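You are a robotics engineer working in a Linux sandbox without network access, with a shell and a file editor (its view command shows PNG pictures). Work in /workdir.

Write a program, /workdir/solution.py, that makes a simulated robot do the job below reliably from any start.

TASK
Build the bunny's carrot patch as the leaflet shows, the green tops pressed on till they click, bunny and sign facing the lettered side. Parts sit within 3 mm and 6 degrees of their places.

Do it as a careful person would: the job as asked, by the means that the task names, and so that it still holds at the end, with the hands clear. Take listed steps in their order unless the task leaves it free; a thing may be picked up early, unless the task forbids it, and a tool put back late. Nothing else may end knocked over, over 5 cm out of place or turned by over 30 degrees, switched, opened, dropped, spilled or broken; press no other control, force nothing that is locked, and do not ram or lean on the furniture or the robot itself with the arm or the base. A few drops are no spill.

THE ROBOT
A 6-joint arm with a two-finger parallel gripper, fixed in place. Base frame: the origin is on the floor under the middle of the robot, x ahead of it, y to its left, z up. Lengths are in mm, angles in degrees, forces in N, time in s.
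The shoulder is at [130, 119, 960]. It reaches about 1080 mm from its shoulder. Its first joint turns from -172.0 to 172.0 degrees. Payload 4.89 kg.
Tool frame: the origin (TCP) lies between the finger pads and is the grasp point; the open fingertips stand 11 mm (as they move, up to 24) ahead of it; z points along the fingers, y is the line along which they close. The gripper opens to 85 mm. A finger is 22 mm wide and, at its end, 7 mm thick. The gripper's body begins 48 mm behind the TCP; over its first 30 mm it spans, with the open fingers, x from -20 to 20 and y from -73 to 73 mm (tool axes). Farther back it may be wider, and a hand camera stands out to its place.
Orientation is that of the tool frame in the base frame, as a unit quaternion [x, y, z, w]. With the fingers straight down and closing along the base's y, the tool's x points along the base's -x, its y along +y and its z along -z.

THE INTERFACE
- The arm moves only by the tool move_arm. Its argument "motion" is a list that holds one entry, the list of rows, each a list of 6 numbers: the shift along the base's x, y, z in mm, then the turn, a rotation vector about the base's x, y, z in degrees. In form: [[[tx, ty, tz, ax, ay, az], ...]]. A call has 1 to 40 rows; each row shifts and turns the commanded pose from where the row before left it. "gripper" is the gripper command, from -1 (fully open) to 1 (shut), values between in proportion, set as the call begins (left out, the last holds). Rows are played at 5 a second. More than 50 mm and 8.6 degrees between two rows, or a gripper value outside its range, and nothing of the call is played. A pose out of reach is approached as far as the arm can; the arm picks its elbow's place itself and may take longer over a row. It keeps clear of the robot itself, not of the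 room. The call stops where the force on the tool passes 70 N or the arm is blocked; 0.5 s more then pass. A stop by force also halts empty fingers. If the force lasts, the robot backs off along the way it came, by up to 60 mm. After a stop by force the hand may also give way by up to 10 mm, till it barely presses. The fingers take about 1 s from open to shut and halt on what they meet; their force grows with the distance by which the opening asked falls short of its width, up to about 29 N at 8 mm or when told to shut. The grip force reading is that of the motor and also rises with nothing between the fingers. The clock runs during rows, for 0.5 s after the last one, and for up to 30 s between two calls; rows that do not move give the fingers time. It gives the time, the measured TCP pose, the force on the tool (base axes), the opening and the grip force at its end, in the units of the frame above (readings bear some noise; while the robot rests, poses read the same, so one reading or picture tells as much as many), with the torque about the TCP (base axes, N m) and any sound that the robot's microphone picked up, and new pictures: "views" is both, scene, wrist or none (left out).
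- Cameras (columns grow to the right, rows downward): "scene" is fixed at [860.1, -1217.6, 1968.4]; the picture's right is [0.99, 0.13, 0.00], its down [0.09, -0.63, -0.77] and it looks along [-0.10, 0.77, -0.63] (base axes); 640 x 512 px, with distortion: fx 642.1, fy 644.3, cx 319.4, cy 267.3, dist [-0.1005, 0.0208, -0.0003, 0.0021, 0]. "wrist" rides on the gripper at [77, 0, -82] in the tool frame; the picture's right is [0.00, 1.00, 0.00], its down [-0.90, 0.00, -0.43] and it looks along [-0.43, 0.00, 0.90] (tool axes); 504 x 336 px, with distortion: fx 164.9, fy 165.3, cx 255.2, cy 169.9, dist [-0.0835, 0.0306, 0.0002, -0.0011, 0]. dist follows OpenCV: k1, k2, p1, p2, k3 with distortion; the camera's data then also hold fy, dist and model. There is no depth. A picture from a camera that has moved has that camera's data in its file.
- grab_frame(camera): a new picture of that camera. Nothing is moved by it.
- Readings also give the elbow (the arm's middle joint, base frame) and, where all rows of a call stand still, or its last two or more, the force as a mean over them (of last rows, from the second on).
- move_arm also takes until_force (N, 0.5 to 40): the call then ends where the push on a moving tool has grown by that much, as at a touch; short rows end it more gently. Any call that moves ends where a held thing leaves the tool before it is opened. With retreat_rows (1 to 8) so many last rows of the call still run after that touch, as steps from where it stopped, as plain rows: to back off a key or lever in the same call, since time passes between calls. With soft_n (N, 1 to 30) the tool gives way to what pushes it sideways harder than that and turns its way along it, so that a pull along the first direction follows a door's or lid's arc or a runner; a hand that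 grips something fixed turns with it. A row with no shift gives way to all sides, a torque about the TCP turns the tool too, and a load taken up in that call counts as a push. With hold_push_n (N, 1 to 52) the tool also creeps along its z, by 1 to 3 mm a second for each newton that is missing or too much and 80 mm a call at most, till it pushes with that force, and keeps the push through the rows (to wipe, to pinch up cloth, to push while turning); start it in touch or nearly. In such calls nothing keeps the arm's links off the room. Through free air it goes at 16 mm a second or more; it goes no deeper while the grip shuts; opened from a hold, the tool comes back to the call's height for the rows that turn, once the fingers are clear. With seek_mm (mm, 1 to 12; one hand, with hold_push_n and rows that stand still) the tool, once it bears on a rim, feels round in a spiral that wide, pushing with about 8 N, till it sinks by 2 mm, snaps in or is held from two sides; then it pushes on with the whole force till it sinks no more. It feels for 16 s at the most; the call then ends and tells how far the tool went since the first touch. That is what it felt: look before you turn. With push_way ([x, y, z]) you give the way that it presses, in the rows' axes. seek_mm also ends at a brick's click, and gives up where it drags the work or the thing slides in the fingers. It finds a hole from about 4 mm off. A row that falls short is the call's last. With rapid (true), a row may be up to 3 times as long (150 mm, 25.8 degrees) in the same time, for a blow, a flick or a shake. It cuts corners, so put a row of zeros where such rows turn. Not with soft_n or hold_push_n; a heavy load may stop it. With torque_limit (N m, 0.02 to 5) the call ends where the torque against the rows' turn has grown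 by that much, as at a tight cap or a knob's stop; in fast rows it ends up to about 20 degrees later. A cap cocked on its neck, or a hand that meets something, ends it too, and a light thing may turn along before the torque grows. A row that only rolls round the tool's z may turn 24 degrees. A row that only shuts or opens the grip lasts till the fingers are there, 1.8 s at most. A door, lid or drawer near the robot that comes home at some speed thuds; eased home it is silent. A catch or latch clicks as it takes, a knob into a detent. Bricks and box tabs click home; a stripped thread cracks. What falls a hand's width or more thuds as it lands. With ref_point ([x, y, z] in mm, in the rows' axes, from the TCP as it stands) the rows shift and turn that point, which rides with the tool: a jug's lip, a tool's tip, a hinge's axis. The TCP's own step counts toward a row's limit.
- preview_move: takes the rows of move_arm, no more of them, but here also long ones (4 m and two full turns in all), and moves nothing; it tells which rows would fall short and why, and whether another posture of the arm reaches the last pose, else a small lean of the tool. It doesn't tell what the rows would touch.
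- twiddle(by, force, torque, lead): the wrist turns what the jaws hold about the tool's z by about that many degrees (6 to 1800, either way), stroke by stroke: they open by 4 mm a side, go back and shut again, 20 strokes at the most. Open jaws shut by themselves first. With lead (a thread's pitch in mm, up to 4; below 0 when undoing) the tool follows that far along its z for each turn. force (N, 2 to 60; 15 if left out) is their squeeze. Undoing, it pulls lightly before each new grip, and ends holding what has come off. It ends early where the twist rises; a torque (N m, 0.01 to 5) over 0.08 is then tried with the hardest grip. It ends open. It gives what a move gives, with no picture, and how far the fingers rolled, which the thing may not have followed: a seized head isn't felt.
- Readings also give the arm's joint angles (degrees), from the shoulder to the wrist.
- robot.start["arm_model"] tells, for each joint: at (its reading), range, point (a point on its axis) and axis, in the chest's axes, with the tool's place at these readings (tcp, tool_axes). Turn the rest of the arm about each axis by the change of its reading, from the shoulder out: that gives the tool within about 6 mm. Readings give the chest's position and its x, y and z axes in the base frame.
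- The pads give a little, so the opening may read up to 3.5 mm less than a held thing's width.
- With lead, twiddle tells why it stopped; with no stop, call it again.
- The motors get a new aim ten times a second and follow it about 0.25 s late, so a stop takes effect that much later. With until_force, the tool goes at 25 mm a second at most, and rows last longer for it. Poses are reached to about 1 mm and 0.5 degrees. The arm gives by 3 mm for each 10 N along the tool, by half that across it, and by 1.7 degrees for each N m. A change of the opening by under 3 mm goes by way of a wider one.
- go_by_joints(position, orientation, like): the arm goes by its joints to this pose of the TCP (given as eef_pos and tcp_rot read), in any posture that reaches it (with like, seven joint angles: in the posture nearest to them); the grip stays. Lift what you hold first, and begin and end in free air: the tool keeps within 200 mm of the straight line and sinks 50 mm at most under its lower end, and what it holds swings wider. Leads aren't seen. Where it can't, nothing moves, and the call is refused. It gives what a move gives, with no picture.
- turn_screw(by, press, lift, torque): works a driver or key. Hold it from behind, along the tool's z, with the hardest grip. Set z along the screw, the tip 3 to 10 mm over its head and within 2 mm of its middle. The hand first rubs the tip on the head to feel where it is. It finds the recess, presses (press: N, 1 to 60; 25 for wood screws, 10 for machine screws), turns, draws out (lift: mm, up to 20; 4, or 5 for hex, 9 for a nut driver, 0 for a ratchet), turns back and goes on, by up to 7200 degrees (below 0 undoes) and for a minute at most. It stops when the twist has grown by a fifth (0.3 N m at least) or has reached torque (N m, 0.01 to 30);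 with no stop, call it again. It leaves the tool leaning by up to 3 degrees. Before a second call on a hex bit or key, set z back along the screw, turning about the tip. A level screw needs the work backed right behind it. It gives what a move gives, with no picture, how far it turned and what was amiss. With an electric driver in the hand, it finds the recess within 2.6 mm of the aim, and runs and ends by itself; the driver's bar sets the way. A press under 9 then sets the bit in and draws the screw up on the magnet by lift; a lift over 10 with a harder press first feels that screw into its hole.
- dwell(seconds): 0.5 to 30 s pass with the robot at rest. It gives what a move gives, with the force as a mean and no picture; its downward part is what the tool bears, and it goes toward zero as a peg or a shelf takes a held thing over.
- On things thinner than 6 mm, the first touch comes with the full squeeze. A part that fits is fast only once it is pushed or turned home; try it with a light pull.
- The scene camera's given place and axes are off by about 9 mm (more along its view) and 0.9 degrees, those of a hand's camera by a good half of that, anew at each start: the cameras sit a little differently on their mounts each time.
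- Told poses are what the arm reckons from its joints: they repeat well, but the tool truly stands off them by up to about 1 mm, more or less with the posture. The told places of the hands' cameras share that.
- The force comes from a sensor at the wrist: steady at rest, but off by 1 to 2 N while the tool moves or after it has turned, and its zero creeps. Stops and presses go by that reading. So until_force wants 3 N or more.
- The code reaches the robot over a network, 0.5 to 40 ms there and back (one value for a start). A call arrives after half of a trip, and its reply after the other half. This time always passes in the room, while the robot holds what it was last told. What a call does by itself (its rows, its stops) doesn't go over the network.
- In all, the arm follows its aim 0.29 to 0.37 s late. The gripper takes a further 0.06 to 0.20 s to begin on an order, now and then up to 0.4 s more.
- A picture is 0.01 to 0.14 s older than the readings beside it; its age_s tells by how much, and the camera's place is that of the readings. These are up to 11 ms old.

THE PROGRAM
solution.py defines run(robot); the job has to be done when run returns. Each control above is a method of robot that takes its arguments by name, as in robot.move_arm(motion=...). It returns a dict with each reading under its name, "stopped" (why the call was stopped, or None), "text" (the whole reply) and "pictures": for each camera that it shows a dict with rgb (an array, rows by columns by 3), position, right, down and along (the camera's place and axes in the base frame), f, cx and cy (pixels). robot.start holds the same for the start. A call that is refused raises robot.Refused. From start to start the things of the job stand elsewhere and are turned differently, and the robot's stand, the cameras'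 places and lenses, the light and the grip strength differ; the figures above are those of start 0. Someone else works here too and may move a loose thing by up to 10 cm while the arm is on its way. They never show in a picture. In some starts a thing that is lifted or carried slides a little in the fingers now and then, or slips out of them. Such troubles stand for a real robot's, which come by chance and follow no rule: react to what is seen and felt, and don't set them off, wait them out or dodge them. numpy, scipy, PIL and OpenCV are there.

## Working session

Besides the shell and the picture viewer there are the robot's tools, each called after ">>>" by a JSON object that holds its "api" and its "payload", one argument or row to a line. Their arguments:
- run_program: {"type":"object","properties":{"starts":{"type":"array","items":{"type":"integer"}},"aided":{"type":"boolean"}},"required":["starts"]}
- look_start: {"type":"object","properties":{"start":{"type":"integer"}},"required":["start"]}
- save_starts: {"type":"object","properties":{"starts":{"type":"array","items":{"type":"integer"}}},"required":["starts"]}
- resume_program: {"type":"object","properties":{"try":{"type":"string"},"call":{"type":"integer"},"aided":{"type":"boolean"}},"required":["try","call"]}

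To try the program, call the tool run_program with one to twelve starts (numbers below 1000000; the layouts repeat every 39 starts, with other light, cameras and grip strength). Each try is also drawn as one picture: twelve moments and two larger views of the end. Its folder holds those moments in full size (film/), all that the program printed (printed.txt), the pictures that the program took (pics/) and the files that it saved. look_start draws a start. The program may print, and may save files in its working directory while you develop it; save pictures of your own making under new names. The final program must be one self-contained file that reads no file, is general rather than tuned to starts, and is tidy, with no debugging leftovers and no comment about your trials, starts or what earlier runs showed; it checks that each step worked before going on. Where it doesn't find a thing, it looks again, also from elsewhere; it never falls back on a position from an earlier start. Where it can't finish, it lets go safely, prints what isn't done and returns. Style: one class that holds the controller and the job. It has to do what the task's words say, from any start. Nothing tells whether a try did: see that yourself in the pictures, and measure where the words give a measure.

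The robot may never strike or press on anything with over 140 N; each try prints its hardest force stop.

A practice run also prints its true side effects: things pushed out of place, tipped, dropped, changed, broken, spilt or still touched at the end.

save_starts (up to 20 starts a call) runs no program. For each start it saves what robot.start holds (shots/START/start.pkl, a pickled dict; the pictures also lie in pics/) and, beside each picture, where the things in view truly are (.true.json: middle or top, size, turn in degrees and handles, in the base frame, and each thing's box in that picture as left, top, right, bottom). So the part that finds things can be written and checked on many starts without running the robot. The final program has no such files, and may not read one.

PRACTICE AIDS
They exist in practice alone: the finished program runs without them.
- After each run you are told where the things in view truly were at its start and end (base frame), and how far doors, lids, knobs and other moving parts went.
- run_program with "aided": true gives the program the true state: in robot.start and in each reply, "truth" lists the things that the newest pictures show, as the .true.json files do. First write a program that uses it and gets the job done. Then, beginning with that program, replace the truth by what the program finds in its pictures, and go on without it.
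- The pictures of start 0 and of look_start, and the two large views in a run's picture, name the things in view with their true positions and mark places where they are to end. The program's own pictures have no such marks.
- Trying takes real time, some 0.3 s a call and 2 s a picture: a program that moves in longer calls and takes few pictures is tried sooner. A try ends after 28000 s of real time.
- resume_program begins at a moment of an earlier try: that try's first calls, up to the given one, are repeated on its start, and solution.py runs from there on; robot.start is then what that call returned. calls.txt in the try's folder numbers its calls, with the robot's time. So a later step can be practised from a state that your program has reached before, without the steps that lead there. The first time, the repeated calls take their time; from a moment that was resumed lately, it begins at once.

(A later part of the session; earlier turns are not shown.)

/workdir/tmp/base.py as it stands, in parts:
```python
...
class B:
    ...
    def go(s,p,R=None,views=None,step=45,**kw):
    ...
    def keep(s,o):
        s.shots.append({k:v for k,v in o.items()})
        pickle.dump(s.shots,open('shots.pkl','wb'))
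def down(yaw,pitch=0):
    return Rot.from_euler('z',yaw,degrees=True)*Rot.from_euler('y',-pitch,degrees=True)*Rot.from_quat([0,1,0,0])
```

>>> {"api": "run_program", "payload": {
  "starts": [2],
  "aided": true
}}

```text
start 2: the program ran to its end; ended at 83 s after 47 calls; force stops 0; side effects: none; picture: runs/004_start2/film.png
truly, at the start (base frame, mm): garden bed middle [495.0, -385.0, 783.0], turned -76.0 degrees; short picket fence middle [403.0, -75.0, 772.0], turned -110.0 degrees; short picket fence middle [450.0, -93.0, 772.0], turned -110.0 degrees; long picket fence middle [497.0, -110.0, 772.0], turned -110.0 degrees; long picket fence middle [544.0, -127.0, 772.0], turned -110.0 degrees; wooden carrot middle [348.0, -513.0, 781.0], turned -61.0 degrees; wooden carrot middle [557.0, -802.0, 781.0], turned 79.0 degrees; wooden carrot middle [759.0, -655.0, 781.0], turned 151.0 degrees; wooden bunny middle [641.0, -475.0, 805.0], turned 63.0 degrees; carrot sign middle [581.0, -580.0, 811.0], turned -90.0 degrees; carrot top middle [441.0, -564.0, 787.0], turned -90.0 degrees; carrot top middle [441.0, -626.0, 787.0], turned -90.0 degrees; carrot top middle [441.0, -688.0, 787.0], turned -90.0 degrees; leaflet middle [783.0, -371.0, 873.0], turned -91.0 degrees; fence holder middle [473.0, -101.0, 750.0], turned -110.0 degrees; parts holder middle [511.0, -625.0, 756.0], turned -90.0 degrees
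truly, at the end (base frame, mm): garden bed middle [495.0, -385.0, 783.0], turned -76.0 degrees; short picket fence middle [403.0, -75.0, 772.0], turned -110.0 degrees; short picket fence middle [450.0, -93.0, 772.0], turned -110.0 degrees; long picket fence middle [497.0, -110.0, 772.0], turned -110.0 degrees; long picket fence middle [544.0, -127.0, 772.0], turned -110.0 degrees; wooden carrot middle [348.0, -513.0, 781.0], turned -61.0 degrees; wooden carrot middle [557.0, -802.0, 781.0], turned 79.0 degrees; wooden carrot middle [759.0, -655.0, 781.0], turned 151.0 degrees; wooden bunny middle [641.0, -475.0, 805.0], turned 63.0 degrees; carrot sign middle [581.0, -580.0, 811.0], turned -90.0 degrees; carrot top middle [441.0, -564.0, 787.0], turned -90.0 degrees; carrot top middle [441.0, -626.0, 787.0], turned -90.0 degrees; carrot top middle [441.0, -688.0, 787.0], turned -90.0 degrees; parts holder middle [511.0, -625.0, 756.0], turned -90.0 degrees
 925.1] None [-1.5, 0.2, 0.0] 85.1
go [ 640 -515  925] [639.6, -515.8, 925.1] None [-1.1, 0.2, 0.1] 85.1
go [ 560 -400 1000] [559.4, -400.8, 1000.2] None [0.1, -0.1, -0.1] 85.1
go [ 495 -385  930] [494.4, -385.7, 930.4] None [0.0, -0.1, 0.2] 85.1
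go [ 495 -385  930] [494.5, -385.7, 930.3] None [0.2, 0.0, 0.1] 85.1
go [ 495 -385  930] [494.5, -385.7, 930.3] None [-0.1, -0.1, 0.1] 85.1
go [ 495 -385  930] [494.5, -385.7, 930.3] None [0.1, -0.2, 0.1] 85.1
go [ 495 -385  870] [494.6, -385.8, 870.4] None [0.0, 0.2, 0.3] 85.1
go [ 495 -385  930] [494.6, -385.5, 930.2] None [-0.3, -0.1, -0.6] 85.1
go [ 495 -385  930] [494.6, -385.6, 930.3] None [0.5, 0.7, -1.2] 85.1
go [ 495 -385  870] [494.6, -385.9, 870.1] None [0.1, 0.3, -0.6] 85.1
go [ 495 -385  930] [494.5, -385.8, 930.1] None [0.2, 0.3, -1.1] 85.1
go [ 495 -385  930] [494.4, -386.0, 930.4] None [-0.6, -0.5, 0.3] 85.1
go [ 495 -385  870] [494.8, -385.3, 870.2] None [-0.5, -0.6, 0.8] 85.1
go [ 495 -385  930] [494.8, -385.2, 930.1] None [-0.5, -0.6, 0.2] 85.1
go [ 473 -101  930] [472.6, -101.5, 929.9] None [0.0, -0.6, 0.4] 85.1
go [ 473 -101  900] [472.7, -101.4, 900.1] None [0.2, -0.1, 0.5] 85.1
go [ 473 -101  930] [472.5, -101.5, 930.0] None [0.2, 0.3, -0.4] 85.1
go [ 473 -101  930] [472.5, -101.5, 930.0] None [-0.1, -0.4, 0.0] 85.1
go [ 473 -101  840] [472.2, -101.5, 839.9] None [0.0, -0.2, 0.6] 85.1
go [ 473 -101  930] [472.2, -101.3, 929.8] None [-0.1, -0.1, -0.4] 85.1
go [ 473 -101  930] [472.3, -101.1, 929.8] None [0.1, -0.1, -1.3] 85.1
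go [ 473 -101  840] [472.5, -101.3, 840.1] None [0.5, 0.2, -0.3] 85.1
go [ 473 -101  930] [472.5, -101.4, 930.2] None [0.5, 0.2, -1.3] 85.1
go [ 480 -400  950] [480.1, -401.0, 950.0] None [0.0, 0.2, -0.1] 85.1
go [ 480 -400  950] [480.0, -401.0, 950.0] None [0.1, 0.1, -0.1] 85.1
go [ 480 -400  950] [480.1, -401.0, 950.0] None [-0.1, 0.1, -0.1] 85.1
go [ 511 -625  930] [511.3, -625.5, 930.0] None [0.0, 0.3, 0.0] 85.1
go [ 511 -625  920] [511.1, -625.4, 920.7] None [0.0, 0.0, 0.0] 85.1
go [ 511 -625  930] [511.1, -625.3, 929.9] None [-0.1, -0.2, -0.4] 85.1
go [ 441 -626  930] [441.2, -626.4, 929.8] None [0.2, -0.4, 0.2] 85.1
go [ 441 -626  850] [440.9, -626.5, 850.0] None [0.1, 0.2, 0.6] 85.1
go [ 441 -626  930] [441.2, -626.3, 930.2] None [-0.1, -0.2, -0.6] 85.1
go [ 348 -513  930] [348.1, -513.5, 929.9] None [-0.5, -0.5, -0.4] 85.1
go [ 348 -513  860] [348.2, -513.7, 859.9] None [0.0, -0.4, 0.4] 85.1
go [ 348 -513  930] [348.4, -513.9, 930.3] None [-0.3, 0.0, -0.7] 85.1
```

```bash
cd /workdir; ls runs/004_start2 runs/004_start2/pics | head -80; python3 - <<'E'
import pickle,cv2,numpy as np
S=pickle.load(open('runs/004_start2/shots.pkl','rb'))
print(S[1]['text']); print(S[1].keys())
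ims=[cv2.rotate(s['pictures']['wrist']['rgb'][...,::-1],cv2.ROTATE_180) for s in S]
a=ims[1:13]
cv2.imwrite('tmp/a.png',np.vstack([np.hstack(a[i:i+4]) for i in range(0,12,4)]))
a=ims[13:]+[ims[0]]
cv2.imwrite('tmp/b.png',np.vstack([np.hstack(a[i:i+4]) for i in range(0,12,4)]))
E
```

```text
runs/004_start2:
calls.txt
film
film.png
pics
printed.txt
shots.pkl
solution.py

runs/004_start2/pics:
000_scene.json
000_scene.png
000_wrist.json
000_wrist.png
001_scene.json
001_scene.png
001_wrist.json
001_wrist.png
002_wrist.json
002_wrist.png
003_wrist.json
003_wrist.png
004_wrist.json
004_wrist.png
006_wrist.json
006_wrist.png
007_wrist.json
007_wrist.png
008_wrist.json
008_wrist.png
009_wrist.json
009_wrist.png
011_wrist.json
011_wrist.png
012_wrist.json
012_wrist.png
013_wrist.json
013_wrist.png
014_wrist.json
014_wrist.png
016_wrist.json
016_wrist.png
020_wrist.json
020_wrist.png
023_wrist.json
023_wrist.png
027_wrist.json
027_wrist.png
032_wrist.json
032_wrist.png
036_wrist.json
036_wrist.png
039_wrist.json
039_wrist.png
043_wrist.json
043_wrist.png
047_wrist.json
047_wrist.png
051_wrist.json
051_wrist.png
055_wrist.json
055_wrist.png
059_wrist.json
059_wrist.png
clock: 4.7
eef_pos: [719.8, -229.6, 1000.5]
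tcp_rot: [0.001, 0.887, -0.001, 0.463]
wrist_force: [-2.0, -0.2, 0.1]
mean force: [-1.25, -0.22, 0.07]
wrist_torque: [0.04, -0.13, 0.05]
width: 85.1
grip_force: 0.0
joint angles: [-41.5, 22.5, 0.0, 114.6, 184.2, 57.1, -26.8]
elbow: [186.2, -103.2, 1353.0]
joints allow a turn about the tool's z of: [200.0, -140.0]
chest position: [0.2, 0.1, 960.0]
chest axes: [[1.0, 0.0, 0.0], [0.0, 1.0, 0.0], [0.0, 0.0, 1.0]]
dict_keys(['stopped', 'text', 'clock', 'eef_pos', 'tcp_rot', 'wrist_force', 'mean force', 'wrist_torque', 'width', 'grip_force', 'joint angles', 'elbow', "joints allow a turn about the tool's z of", 'chest position', 'chest axes', 'truth', 'pictures'])
```

View /workdir/tmp/a.png

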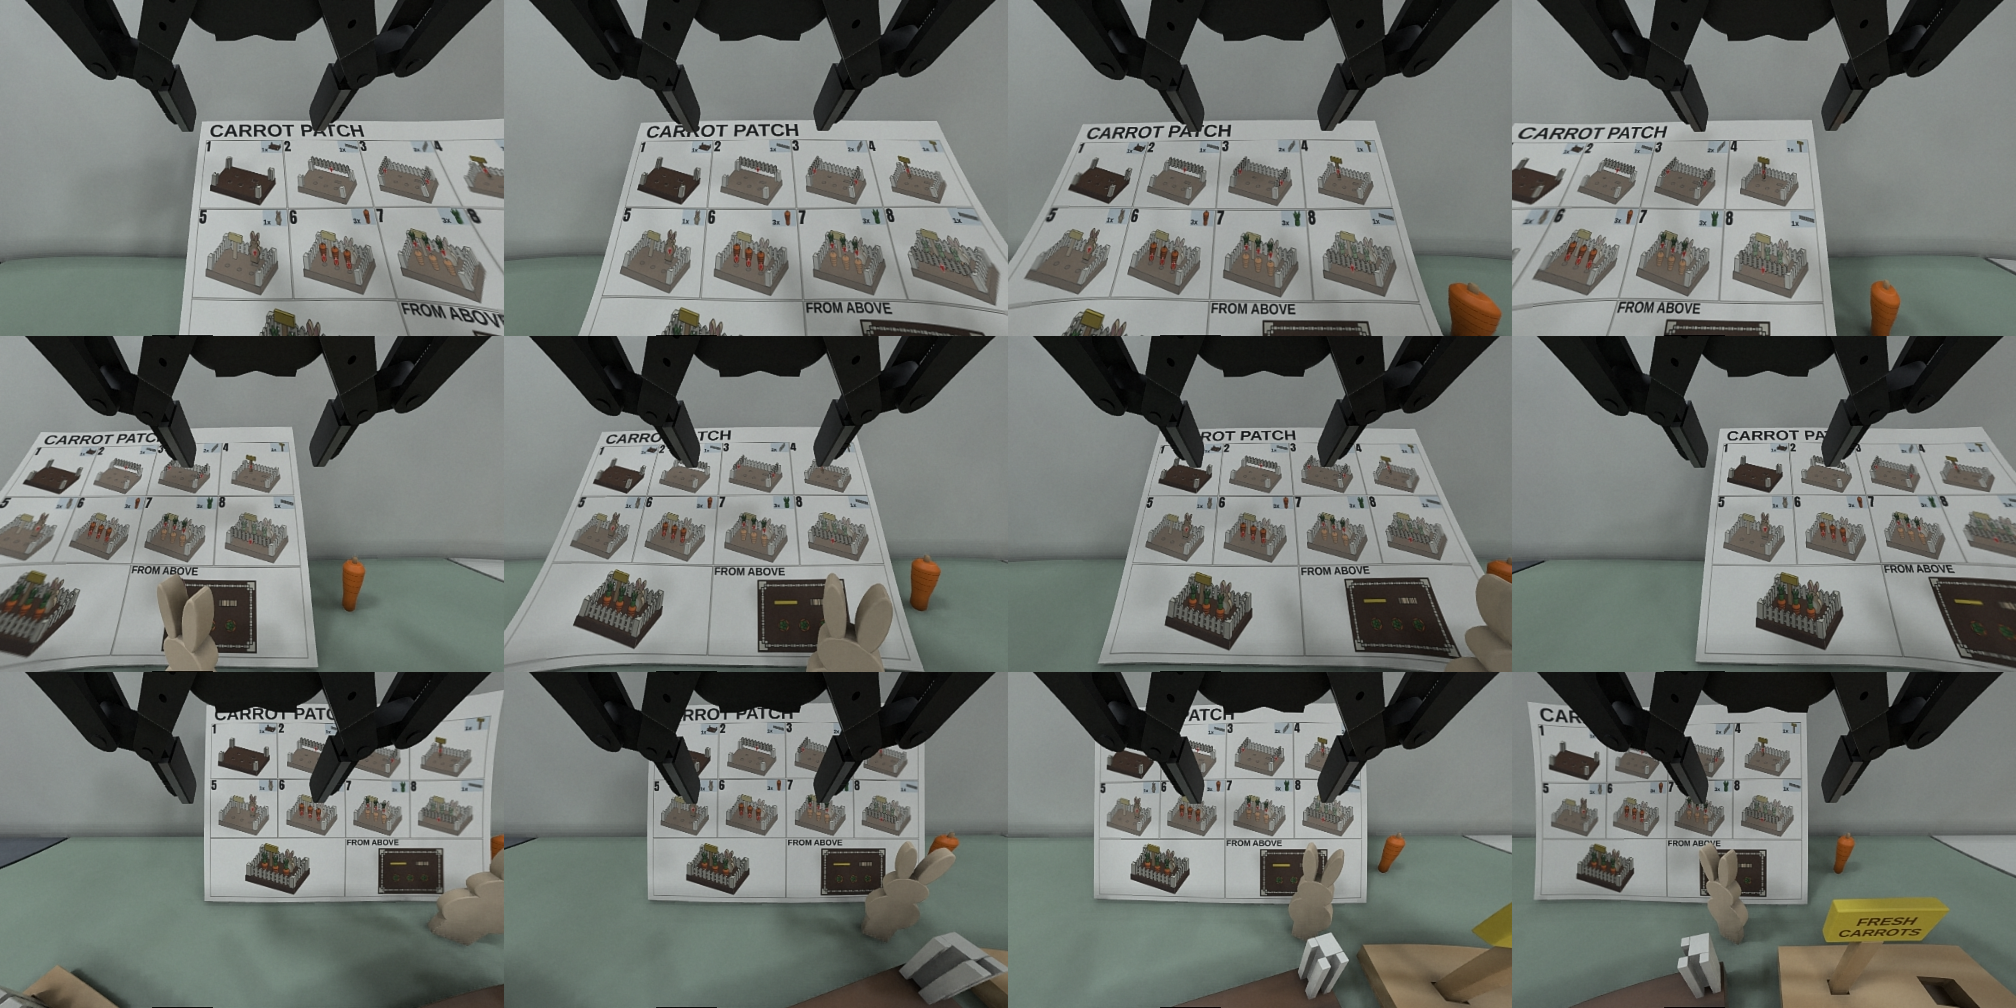

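View /workdir/tmp/b.png

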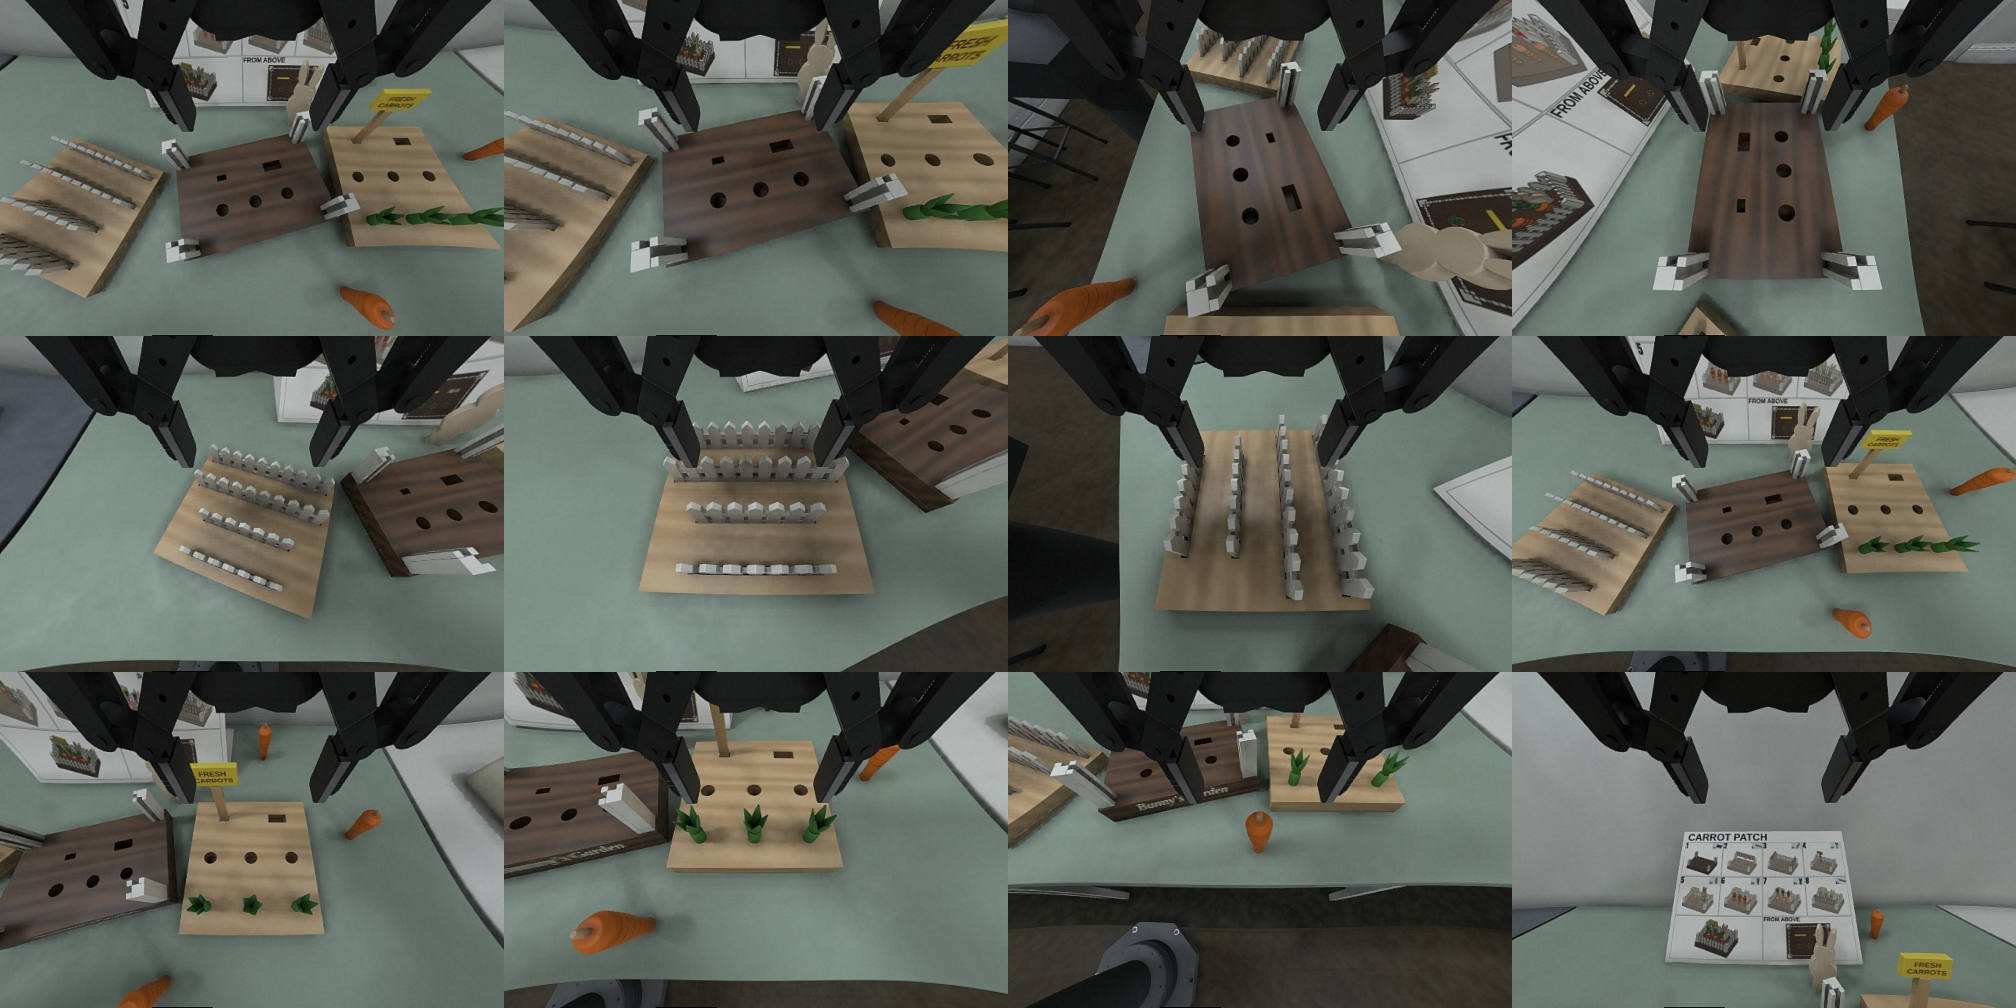

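View /workdir/runs/004_start2/film.png

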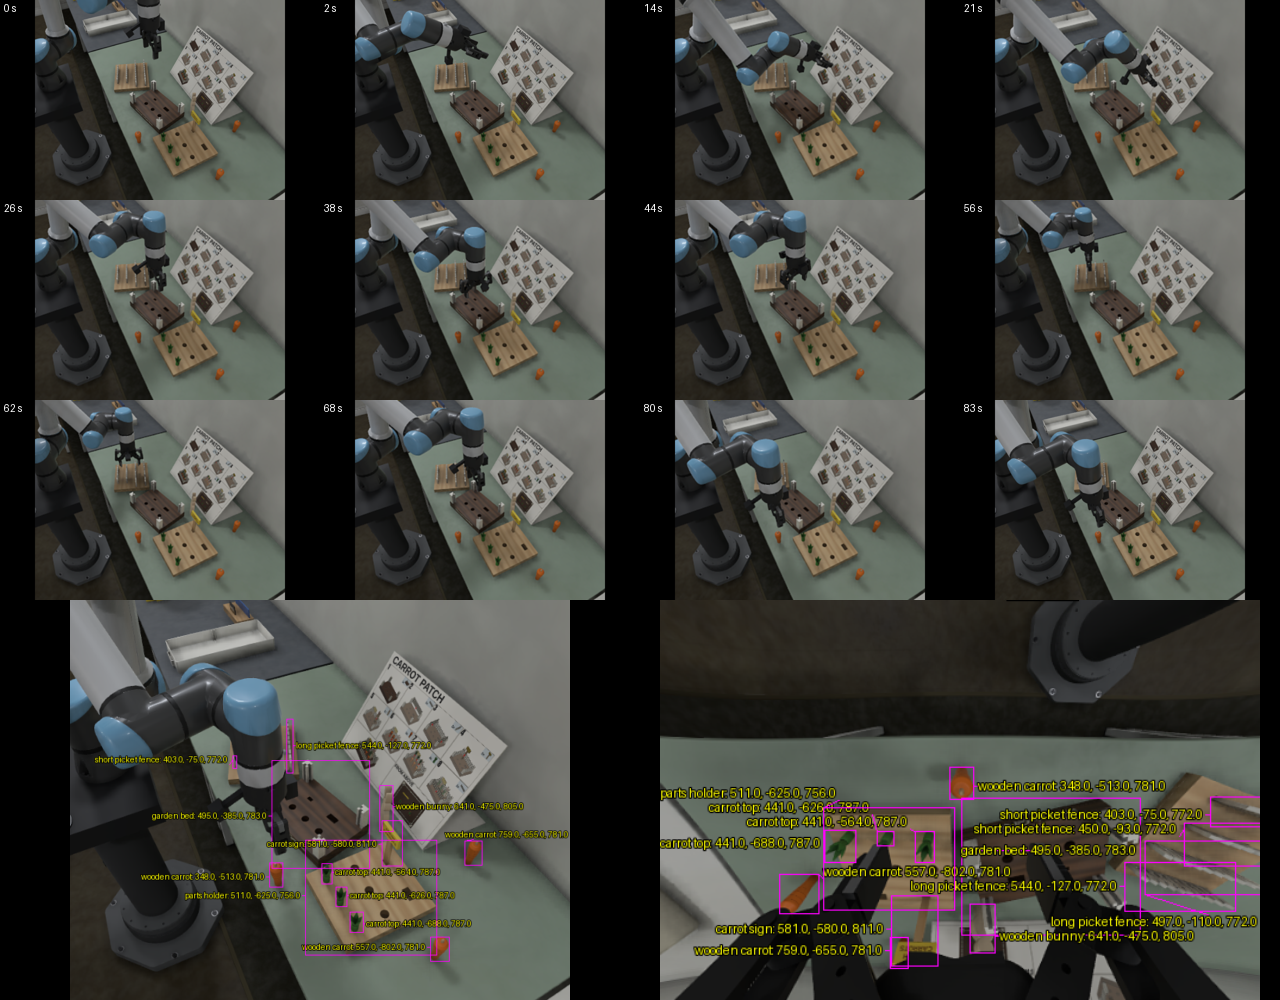

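```bash
cd /workdir; python3 - <<'E'
import pickle,cv2,numpy as np
S=pickle.load(open('runs/004_start2/shots.pkl','rb'))
ims=[cv2.rotate(s['pictures']['wrist']['rgb'][...,::-1],cv2.ROTATE_180) for s in S]
up=lambda a,k:cv2.resize(a,None,fx=k,fy=k,interpolation=cv2.INTER_CUBIC)
cv2.imwrite('tmp/a.png',np.vstack([up(ims[2][120:310,80:500],4),up(ims[7][150:340,80:500],4)]))
cv2.imwrite('tmp/b.png',np.vstack([np.hstack([up(ims[16],2),up(ims[18],2)]),np.hstack([up(ims[19],2),up(ims[22],2)])]))
for t in S[16]['truth']: print(t)
E
```

```text
{'name': 'garden bed', 'centre': [495.0, -385.0, 783.0], 'size': [226.0, 158.0, 86.0], 'yaw': -76.0, 'tilt': 0, 'foot_top_z': [740.0, 826.0]}
{'name': 'short picket fence', 'centre': [403.0, -75.0, 772.0], 'size': [122.0, 6.0, 52.0], 'yaw': -110.0, 'tilt': 0, 'foot_top_z': [746.0, 798.0]}
{'name': 'short picket fence', 'centre': [450.0, -93.0, 772.0], 'size': [122.0, 6.0, 52.0], 'yaw': -110.0, 'tilt': 0, 'foot_top_z': [746.0, 798.0]}
{'name': 'long picket fence', 'centre': [497.0, -110.0, 772.0], 'size': [190.0, 6.0, 52.0], 'yaw': -110.0, 'tilt': 0, 'foot_top_z': [746.0, 798.0]}
{'name': 'long picket fence', 'centre': [544.0, -127.0, 772.0], 'size': [190.0, 6.0, 52.0], 'yaw': -110.0, 'tilt': 0, 'foot_top_z': [746.0, 798.0]}
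{'name': 'wooden carrot', 'centre': [348.0, -513.0, 781.0], 'size': [27.0, 27.0, 82.0], 'yaw': -61.0, 'tilt': 0, 'foot_top_z': [740.0, 822.0]}
{'name': 'wooden carrot', 'centre': [557.0, -802.0, 781.0], 'size': [27.0, 27.0, 82.0], 'yaw': 79.0, 'tilt': 0, 'foot_top_z': [740.0, 822.0]}
{'name': 'wooden carrot', 'centre': [759.0, -655.0, 781.0], 'size': [27.0, 27.0, 82.0], 'yaw': 151.0, 'tilt': 0, 'foot_top_z': [740.0, 822.0]}
{'name': 'wooden bunny', 'centre': [641.0, -475.0, 805.0], 'size': [46.0, 14.0, 131.0], 'yaw': 63.0, 'tilt': 0, 'foot_top_z': [740.0, 871.0]}
{'name': 'carrot sign', 'centre': [581.0, -580.0, 811.0], 'size': [58.0, 8.0, 130.0], 'yaw': -90.0, 'tilt': 0, 'foot_top_z': [746.0, 876.0]}
{'name': 'carrot top', 'centre': [441.0, -564.0, 787.0], 'size': [22.0, 23.0, 47.0], 'yaw': -90.0, 'tilt': 0, 'foot_top_z': [764.0, 811.0]}
{'name': 'carrot top', 'centre': [441.0, -626.0, 787.0], 'size': [22.0, 23.0, 47.0], 'yaw': -90.0, 'tilt': 0, 'foot_top_z': [764.0, 811.0]}
{'name': 'carrot top', 'centre': [441.0, -688.0, 787.0], 'size': [22.0, 23.0, 47.0], 'yaw': -90.0, 'tilt': 0, 'foot_top_z': [764.0, 811.0]}
{'name': 'parts holder', 'centre': [511.0, -625.0, 756.0], 'size': [190.0, 210.0, 33.0], 'yaw': -90.0, 'tilt': 0, 'foot_top_z': [740.0, 773.0]}
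{'name': 'leaflet', 'centre': [783.0, -371.0, 873.0], 'size': [420.0, 193.0, 265.0], 'yaw': -91.0, 'tilt': 0, 'foot_top_z': [740.0, 1005.0]}
{'name': 'fence holder', 'centre': [473.0, -101.0, 750.0], 'size': [215.0, 190.0, 20.0], 'yaw': -110.0, 'tilt': 0, 'foot_top_z': [740.0, 760.0]}
```

View /workdir/tmp/a.png

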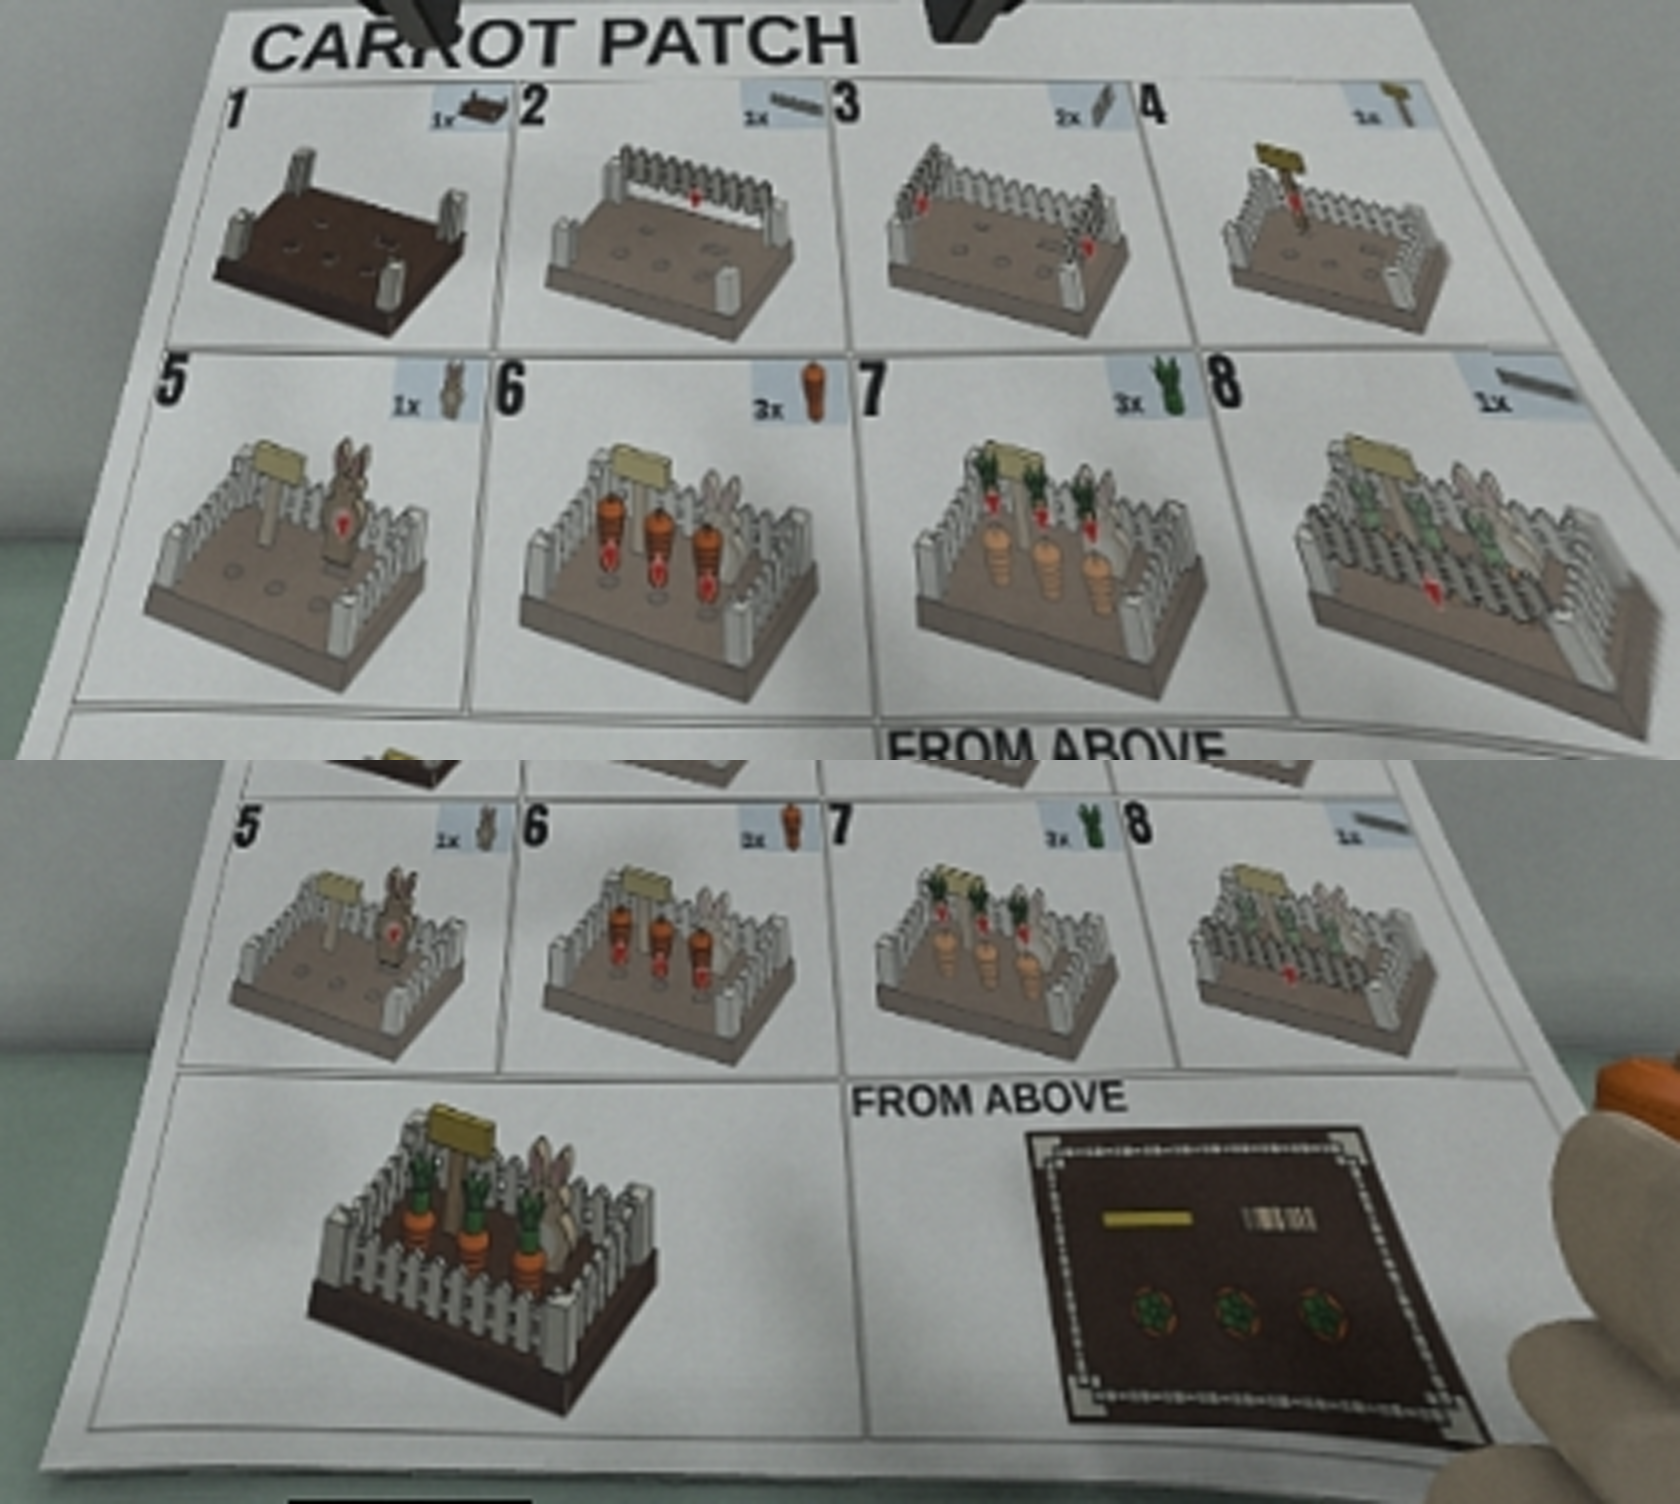

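View /workdir/tmp/b.png

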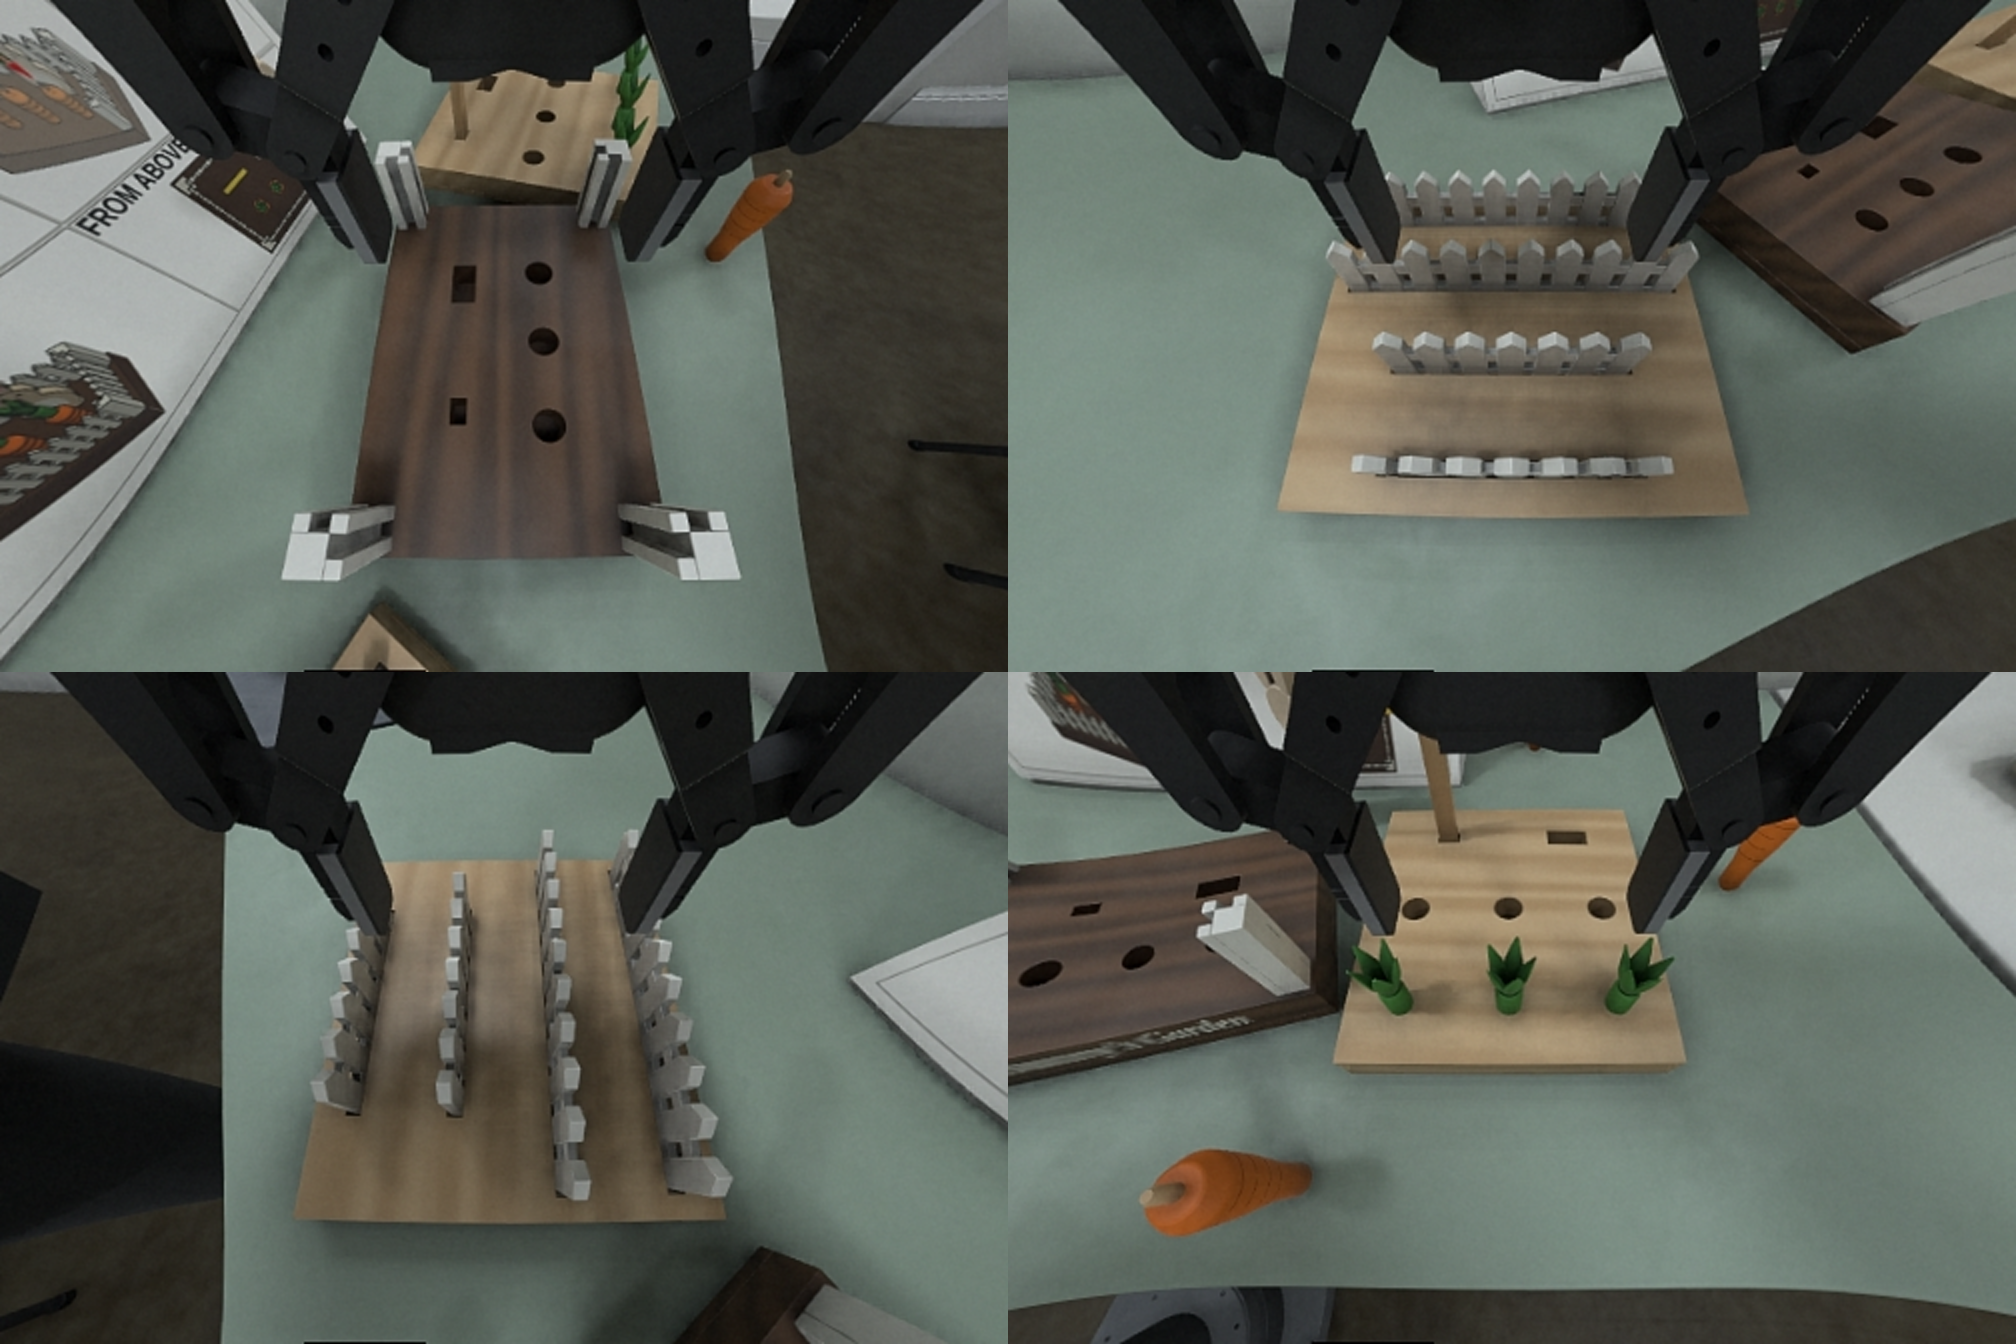

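```bash
cd /workdir
cat tmp/base.py > solution.py; cat >> solution.py <<'E'
def run(robot):
    b=B(robot)
    def over(p,yaw,safe=940,pitch=0,views='wrist',**kw):
        if np.linalg.norm(b.p[:2]-np.array(p[:2]))>1 or abs(yaw-b.yaw)>1 or pitch!=b.pitch:
            b.go([b.p[0],b.p[1],max(b.p[2],safe)])
            if abs(yaw-b.yaw)>150: b.go(b.p,down((yaw+b.yaw)/2))
            b.go([p[0],p[1],max(p[2],safe)],down(yaw,pitch))
        b.yaw=yaw; b.pitch=pitch
        b.go(p,down(yaw,pitch),views=views,**kw)
    b.yaw=0; b.pitch=0
    def off(c,yaw,d,z):
        return [c[0]+d*np.cos(np.radians(yaw)),c[1]+d*np.sin(np.radians(yaw)),z]
    bed=[487,-377]
    for yaw in (88,-2,-92,-182):
        over(off(bed,yaw,40,900),yaw)
        over(off(bed,yaw,40,845),yaw)
        over(off(bed,yaw,-10,845),yaw)
    c,s=np.cos(np.radians(-2)),np.sin(np.radians(-2))
    for (x,y,yaw) in ((-101,-67,-182),(101,-67,-92),(-101,67,88)):
        over(off([487+c*x-s*y,-377+s*x+c*y],yaw,77,800 if yaw!=88 else 845),yaw)
    over([480,-380,960],0,pitch=25)
    over([480,-380,960],-90,pitch=25)
    # bunny
    bun=[692,-677]
    for yaw in (14,-76,-166):
        over(off(bun,yaw,0,900),yaw)
        over(off(bun,yaw,-45,860),yaw)
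    over(off(bun,-76,77,860),-76)
    over(off(bun,14,-50,860),14,pitch=35)
    over(off(bun,-166,-50,860),-166,pitch=20)
    # carrot
    car=[312,-393]
    for yaw in (-90,90):
        over(off(car,yaw,0,860),yaw)
        over(off(car,yaw,0,805),yaw)
        over(off(car,yaw,-30,790),yaw)
    over(off(car,90,77,790),90)
    # tops, sign
    for yaw in (5,):
        over(off([363,-622],yaw,0,840),yaw)
        over(off([363,-622],yaw,0,795),yaw)
        over(off([363,-622],yaw,77,800),yaw)
    for yaw in (5,-85,-175):
        over(off([499,-564],yaw,0,900),yaw)
        over(off([499,-564],yaw,-45,875),yaw)
    fh=[404,-46]
    for yaw in (-75,15,-165):
        over(off(fh,yaw,20,880),yaw)
        over(off(fh,yaw,0,820),yaw)
    over(off([331,-64],15,-25,790),15)
    over(off([476,-27],-165,-25,790),-165)
    over([400,-40,940],0)
    for g in (-0.5,0,0.3,0.6,0.8,1):
        b.last=robot.move_arm(motion=[[[0]*6]*5],gripper=g,views='both'); b.keep(b.last); print(g,b.last['width'],b.last['grip_force'])
E
```

```text
(no output)
```

>>> {"api": "run_program", "payload": {
  "starts": [5],
  "aided": true
}}

```text
start 5: the program ran to its end; ended at 277 s after 152 calls; force stops 1, the hardest at 70 N; side effects: none; picture: runs/005_start5/film.png
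truly, at the start (base frame, mm): garden bed middle [487.0, -377.0, 783.0], turned -2.0 degrees; short picket fence middle [331.0, -64.0, 772.0], turned -75.0 degrees; short picket fence middle [380.0, -52.0, 772.0], turned -75.0 degrees; long picket fence middle [428.0, -39.0, 772.0], turned -75.0 degrees; long picket fence middle [476.0, -27.0, 772.0], turned -75.0 degrees; wooden carrot middle [715.0, -588.0, 781.0], turned -148.0 degrees; wooden carrot middle [312.0, -393.0, 781.0], turned -105.0 degrees; wooden carrot middle [316.0, -595.0, 781.0], turned -160.0 degrees; wooden bunny middle [692.0, -677.0, 805.0], turned 104.0 degrees; carrot sign middle [499.0, -564.0, 811.0], turned -85.0 degrees; carrot top middle [358.0, -561.0, 787.0], turned -85.0 degrees; carrot top middle [363.0, -622.0, 787.0], turned -85.0 degrees; carrot top middle [369.0, -684.0, 787.0], turned -85.0 degrees; leaflet middle [731.0, -281.0, 873.0], turned -89.0 degrees; parts holder middle [433.0, -615.0, 756.0], turned -85.0 degrees
truly, at the end (base frame, mm): garden bed middle [487.0, -377.0, 783.0], turned -2.0 degrees; short picket fence middle [331.0, -64.0, 772.0], turned -75.0 degrees; short picket fence middle [380.0, -52.0, 772.0], turned -75.0 degrees; long picket fence middle [428.0, -39.0, 772.0], turned -75.0 degrees; long picket fence middle [476.0, -27.0, 772.0], turned -75.0 degrees; wooden carrot middle [715.0, -588.0, 781.0], turned -148.0 degrees; wooden carrot middle [312.0, -393.0, 781.0], turned -105.0 degrees; wooden carrot middle [316.0, -595.0, 781.0], turned -160.0 degrees; wooden bunny middle [692.0, -677.0, 805.0], turned 104.0 degrees; carrot sign middle [499.0, -564.0, 811.0], turned -85.0 degrees; carrot top middle [358.0, -561.0, 787.0], turned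 -85.0 degrees; carrot top middle [363.0, -622.0, 787.0], turned -85.0 degrees; carrot top middle [369.0, -684.0, 787.0], turned -85.0 degrees; fence holder middle [404.0, -46.0, 750.0], turned -75.0 degrees
 None [-4.8, 0.5, 1.2] 85.1
go [ 499. -564.  940.] [436.6, -462.7, 970.0] None [-4.9, 0.4, 1.1] 85.1
go [ 543.8 -560.1  940. ] [481.6, -459.1, 969.6] None [-5.2, 0.4, 1.8] 85.1
go [ 543.8 -560.1  875. ] [481.4, -459.2, 905.1] None [-4.7, 0.2, 1.3] 85.1
go [ 543.8 -560.1  940. ] [481.5, -459.0, 970.0] None [-4.8, 0.2, 1.2] 85.1
go [409.2 -65.3 940. ] [346.1, 35.9, 970.3] None [-4.4, -0.3, 1.4] 85.1
go [409.2 -65.3 880. ] [346.0, 36.4, 910.3] None [-4.2, 0.0, 1.1] 85.1
go [409.2 -65.3 940. ] [346.0, 36.6, 970.2] None [-4.4, 0.3, 1.0] 85.1
go [404. -46. 940.] [341.1, 55.6, 970.3] None [-4.4, -0.2, 1.2] 85.1
go [404. -46. 820.] [340.6, 55.3, 850.0] None [-4.5, 0.5, 1.6] 85.1
go [404. -46. 940.] [340.6, 55.9, 970.1] None [-4.7, 0.3, 0.9] 85.1
go [423.3 -40.8 940. ] [360.7, 60.6, 970.2] None [-1.6, 0.0, 0.3] 85.1
go [423.3 -40.8 880. ] [360.0, 60.5, 910.0] None [-1.0, -0.2, 0.8] 85.1
go [423.3 -40.8 940. ] [360.0, 60.4, 969.7] None [-1.1, 0.0, 0.4] 85.1
go [404. -46. 940.] [341.2, 55.5, 969.6] None [-0.8, 0.0, 0.4] 85.1
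go [404. -46. 820.] [340.4, 55.4, 850.6] None [-1.2, 0.2, 0.5] 85.1
go [404. -46. 940.] [341.0, 55.1, 970.0] None [-1.0, 0.0, 0.2] 85.1
go [404. -46. 940.] [341.2, 54.8, 970.1] None [-4.1, 0.2, 0.8] 85.1
go [384.7 -51.2 940. ] [322.2, 49.1, 970.0] None [-4.9, 0.5, 1.6] 85.1
go [384.7 -51.2 880. ] [322.6, 49.0, 910.1] None [-5.4, 0.2, 1.1] 85.1
go [384.7 -51.2 940. ] [322.1, 49.0, 969.8] None [-5.6, 0.4, 1.1] 85.1
go [404. -46. 940.] [327.3, 48.7, 969.5] None [-5.3, 0.7, 1.4] 85.1
go [404. -46. 820.] [326.7, 48.7, 850.4] None [-5.1, 0.5, 1.5] 85.1
go [404. -46. 940.] [326.7, 49.2, 970.1] None [-5.5, 0.5, 1.2] 85.1
go [404. -46. 940.] [327.0, 48.7, 969.7] None [-4.4, 0.5, 1.1] 85.1
go [306.9 -70.5 940. ] [229.6, 25.2, 969.6] None [-0.7, -0.1, 0.1] 85.1
go [306.9 -70.5 790. ] [229.8, 25.1, 947.9] None [-1.2, 0.1, 0.6] 85.1
go [306.9 -70.5 940. ] [230.1, 25.3, 1098.0] None [-0.9, -0.2, 0.1] 85.1
go [306.9 -70.5 940. ] [230.3, 24.9, 1098.1] None [-4.2, 0.3, 1.1] 85.1
go [500.1 -20.5 940. ] [405.5, 69.9, 1098.3] None [-5.6, 0.6, 1.5] 85.1
go [500.1 -20.5 790. ] [404.5, 69.4, 948.0] None [-5.0, 0.6, 1.6] 85.1
go [500.1 -20.5 940. ] [405.2, 69.3, 1098.3] None [-5.2, 0.6, 1.3] 85.1
go [500.1 -20.5 940. ] [405.7, 69.4, 1098.4] None [-4.2, 0.4, 1.3] 85.1
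go [400 -40 940] [305.4, 50.1, 1097.8] None [-0.8, 0.1, 0.4] 85.1
go [400 -40 940] [305.4, 50.1, 1097.9] None [-1.1, 0.1, 0.7] 85.1
-0.5 64.5 0.1
0 42.5 0.0
0.3 30.4 0.2
0.6 17.2 0.0
0.8 8.4 0.0
1 0.0 35.3
```

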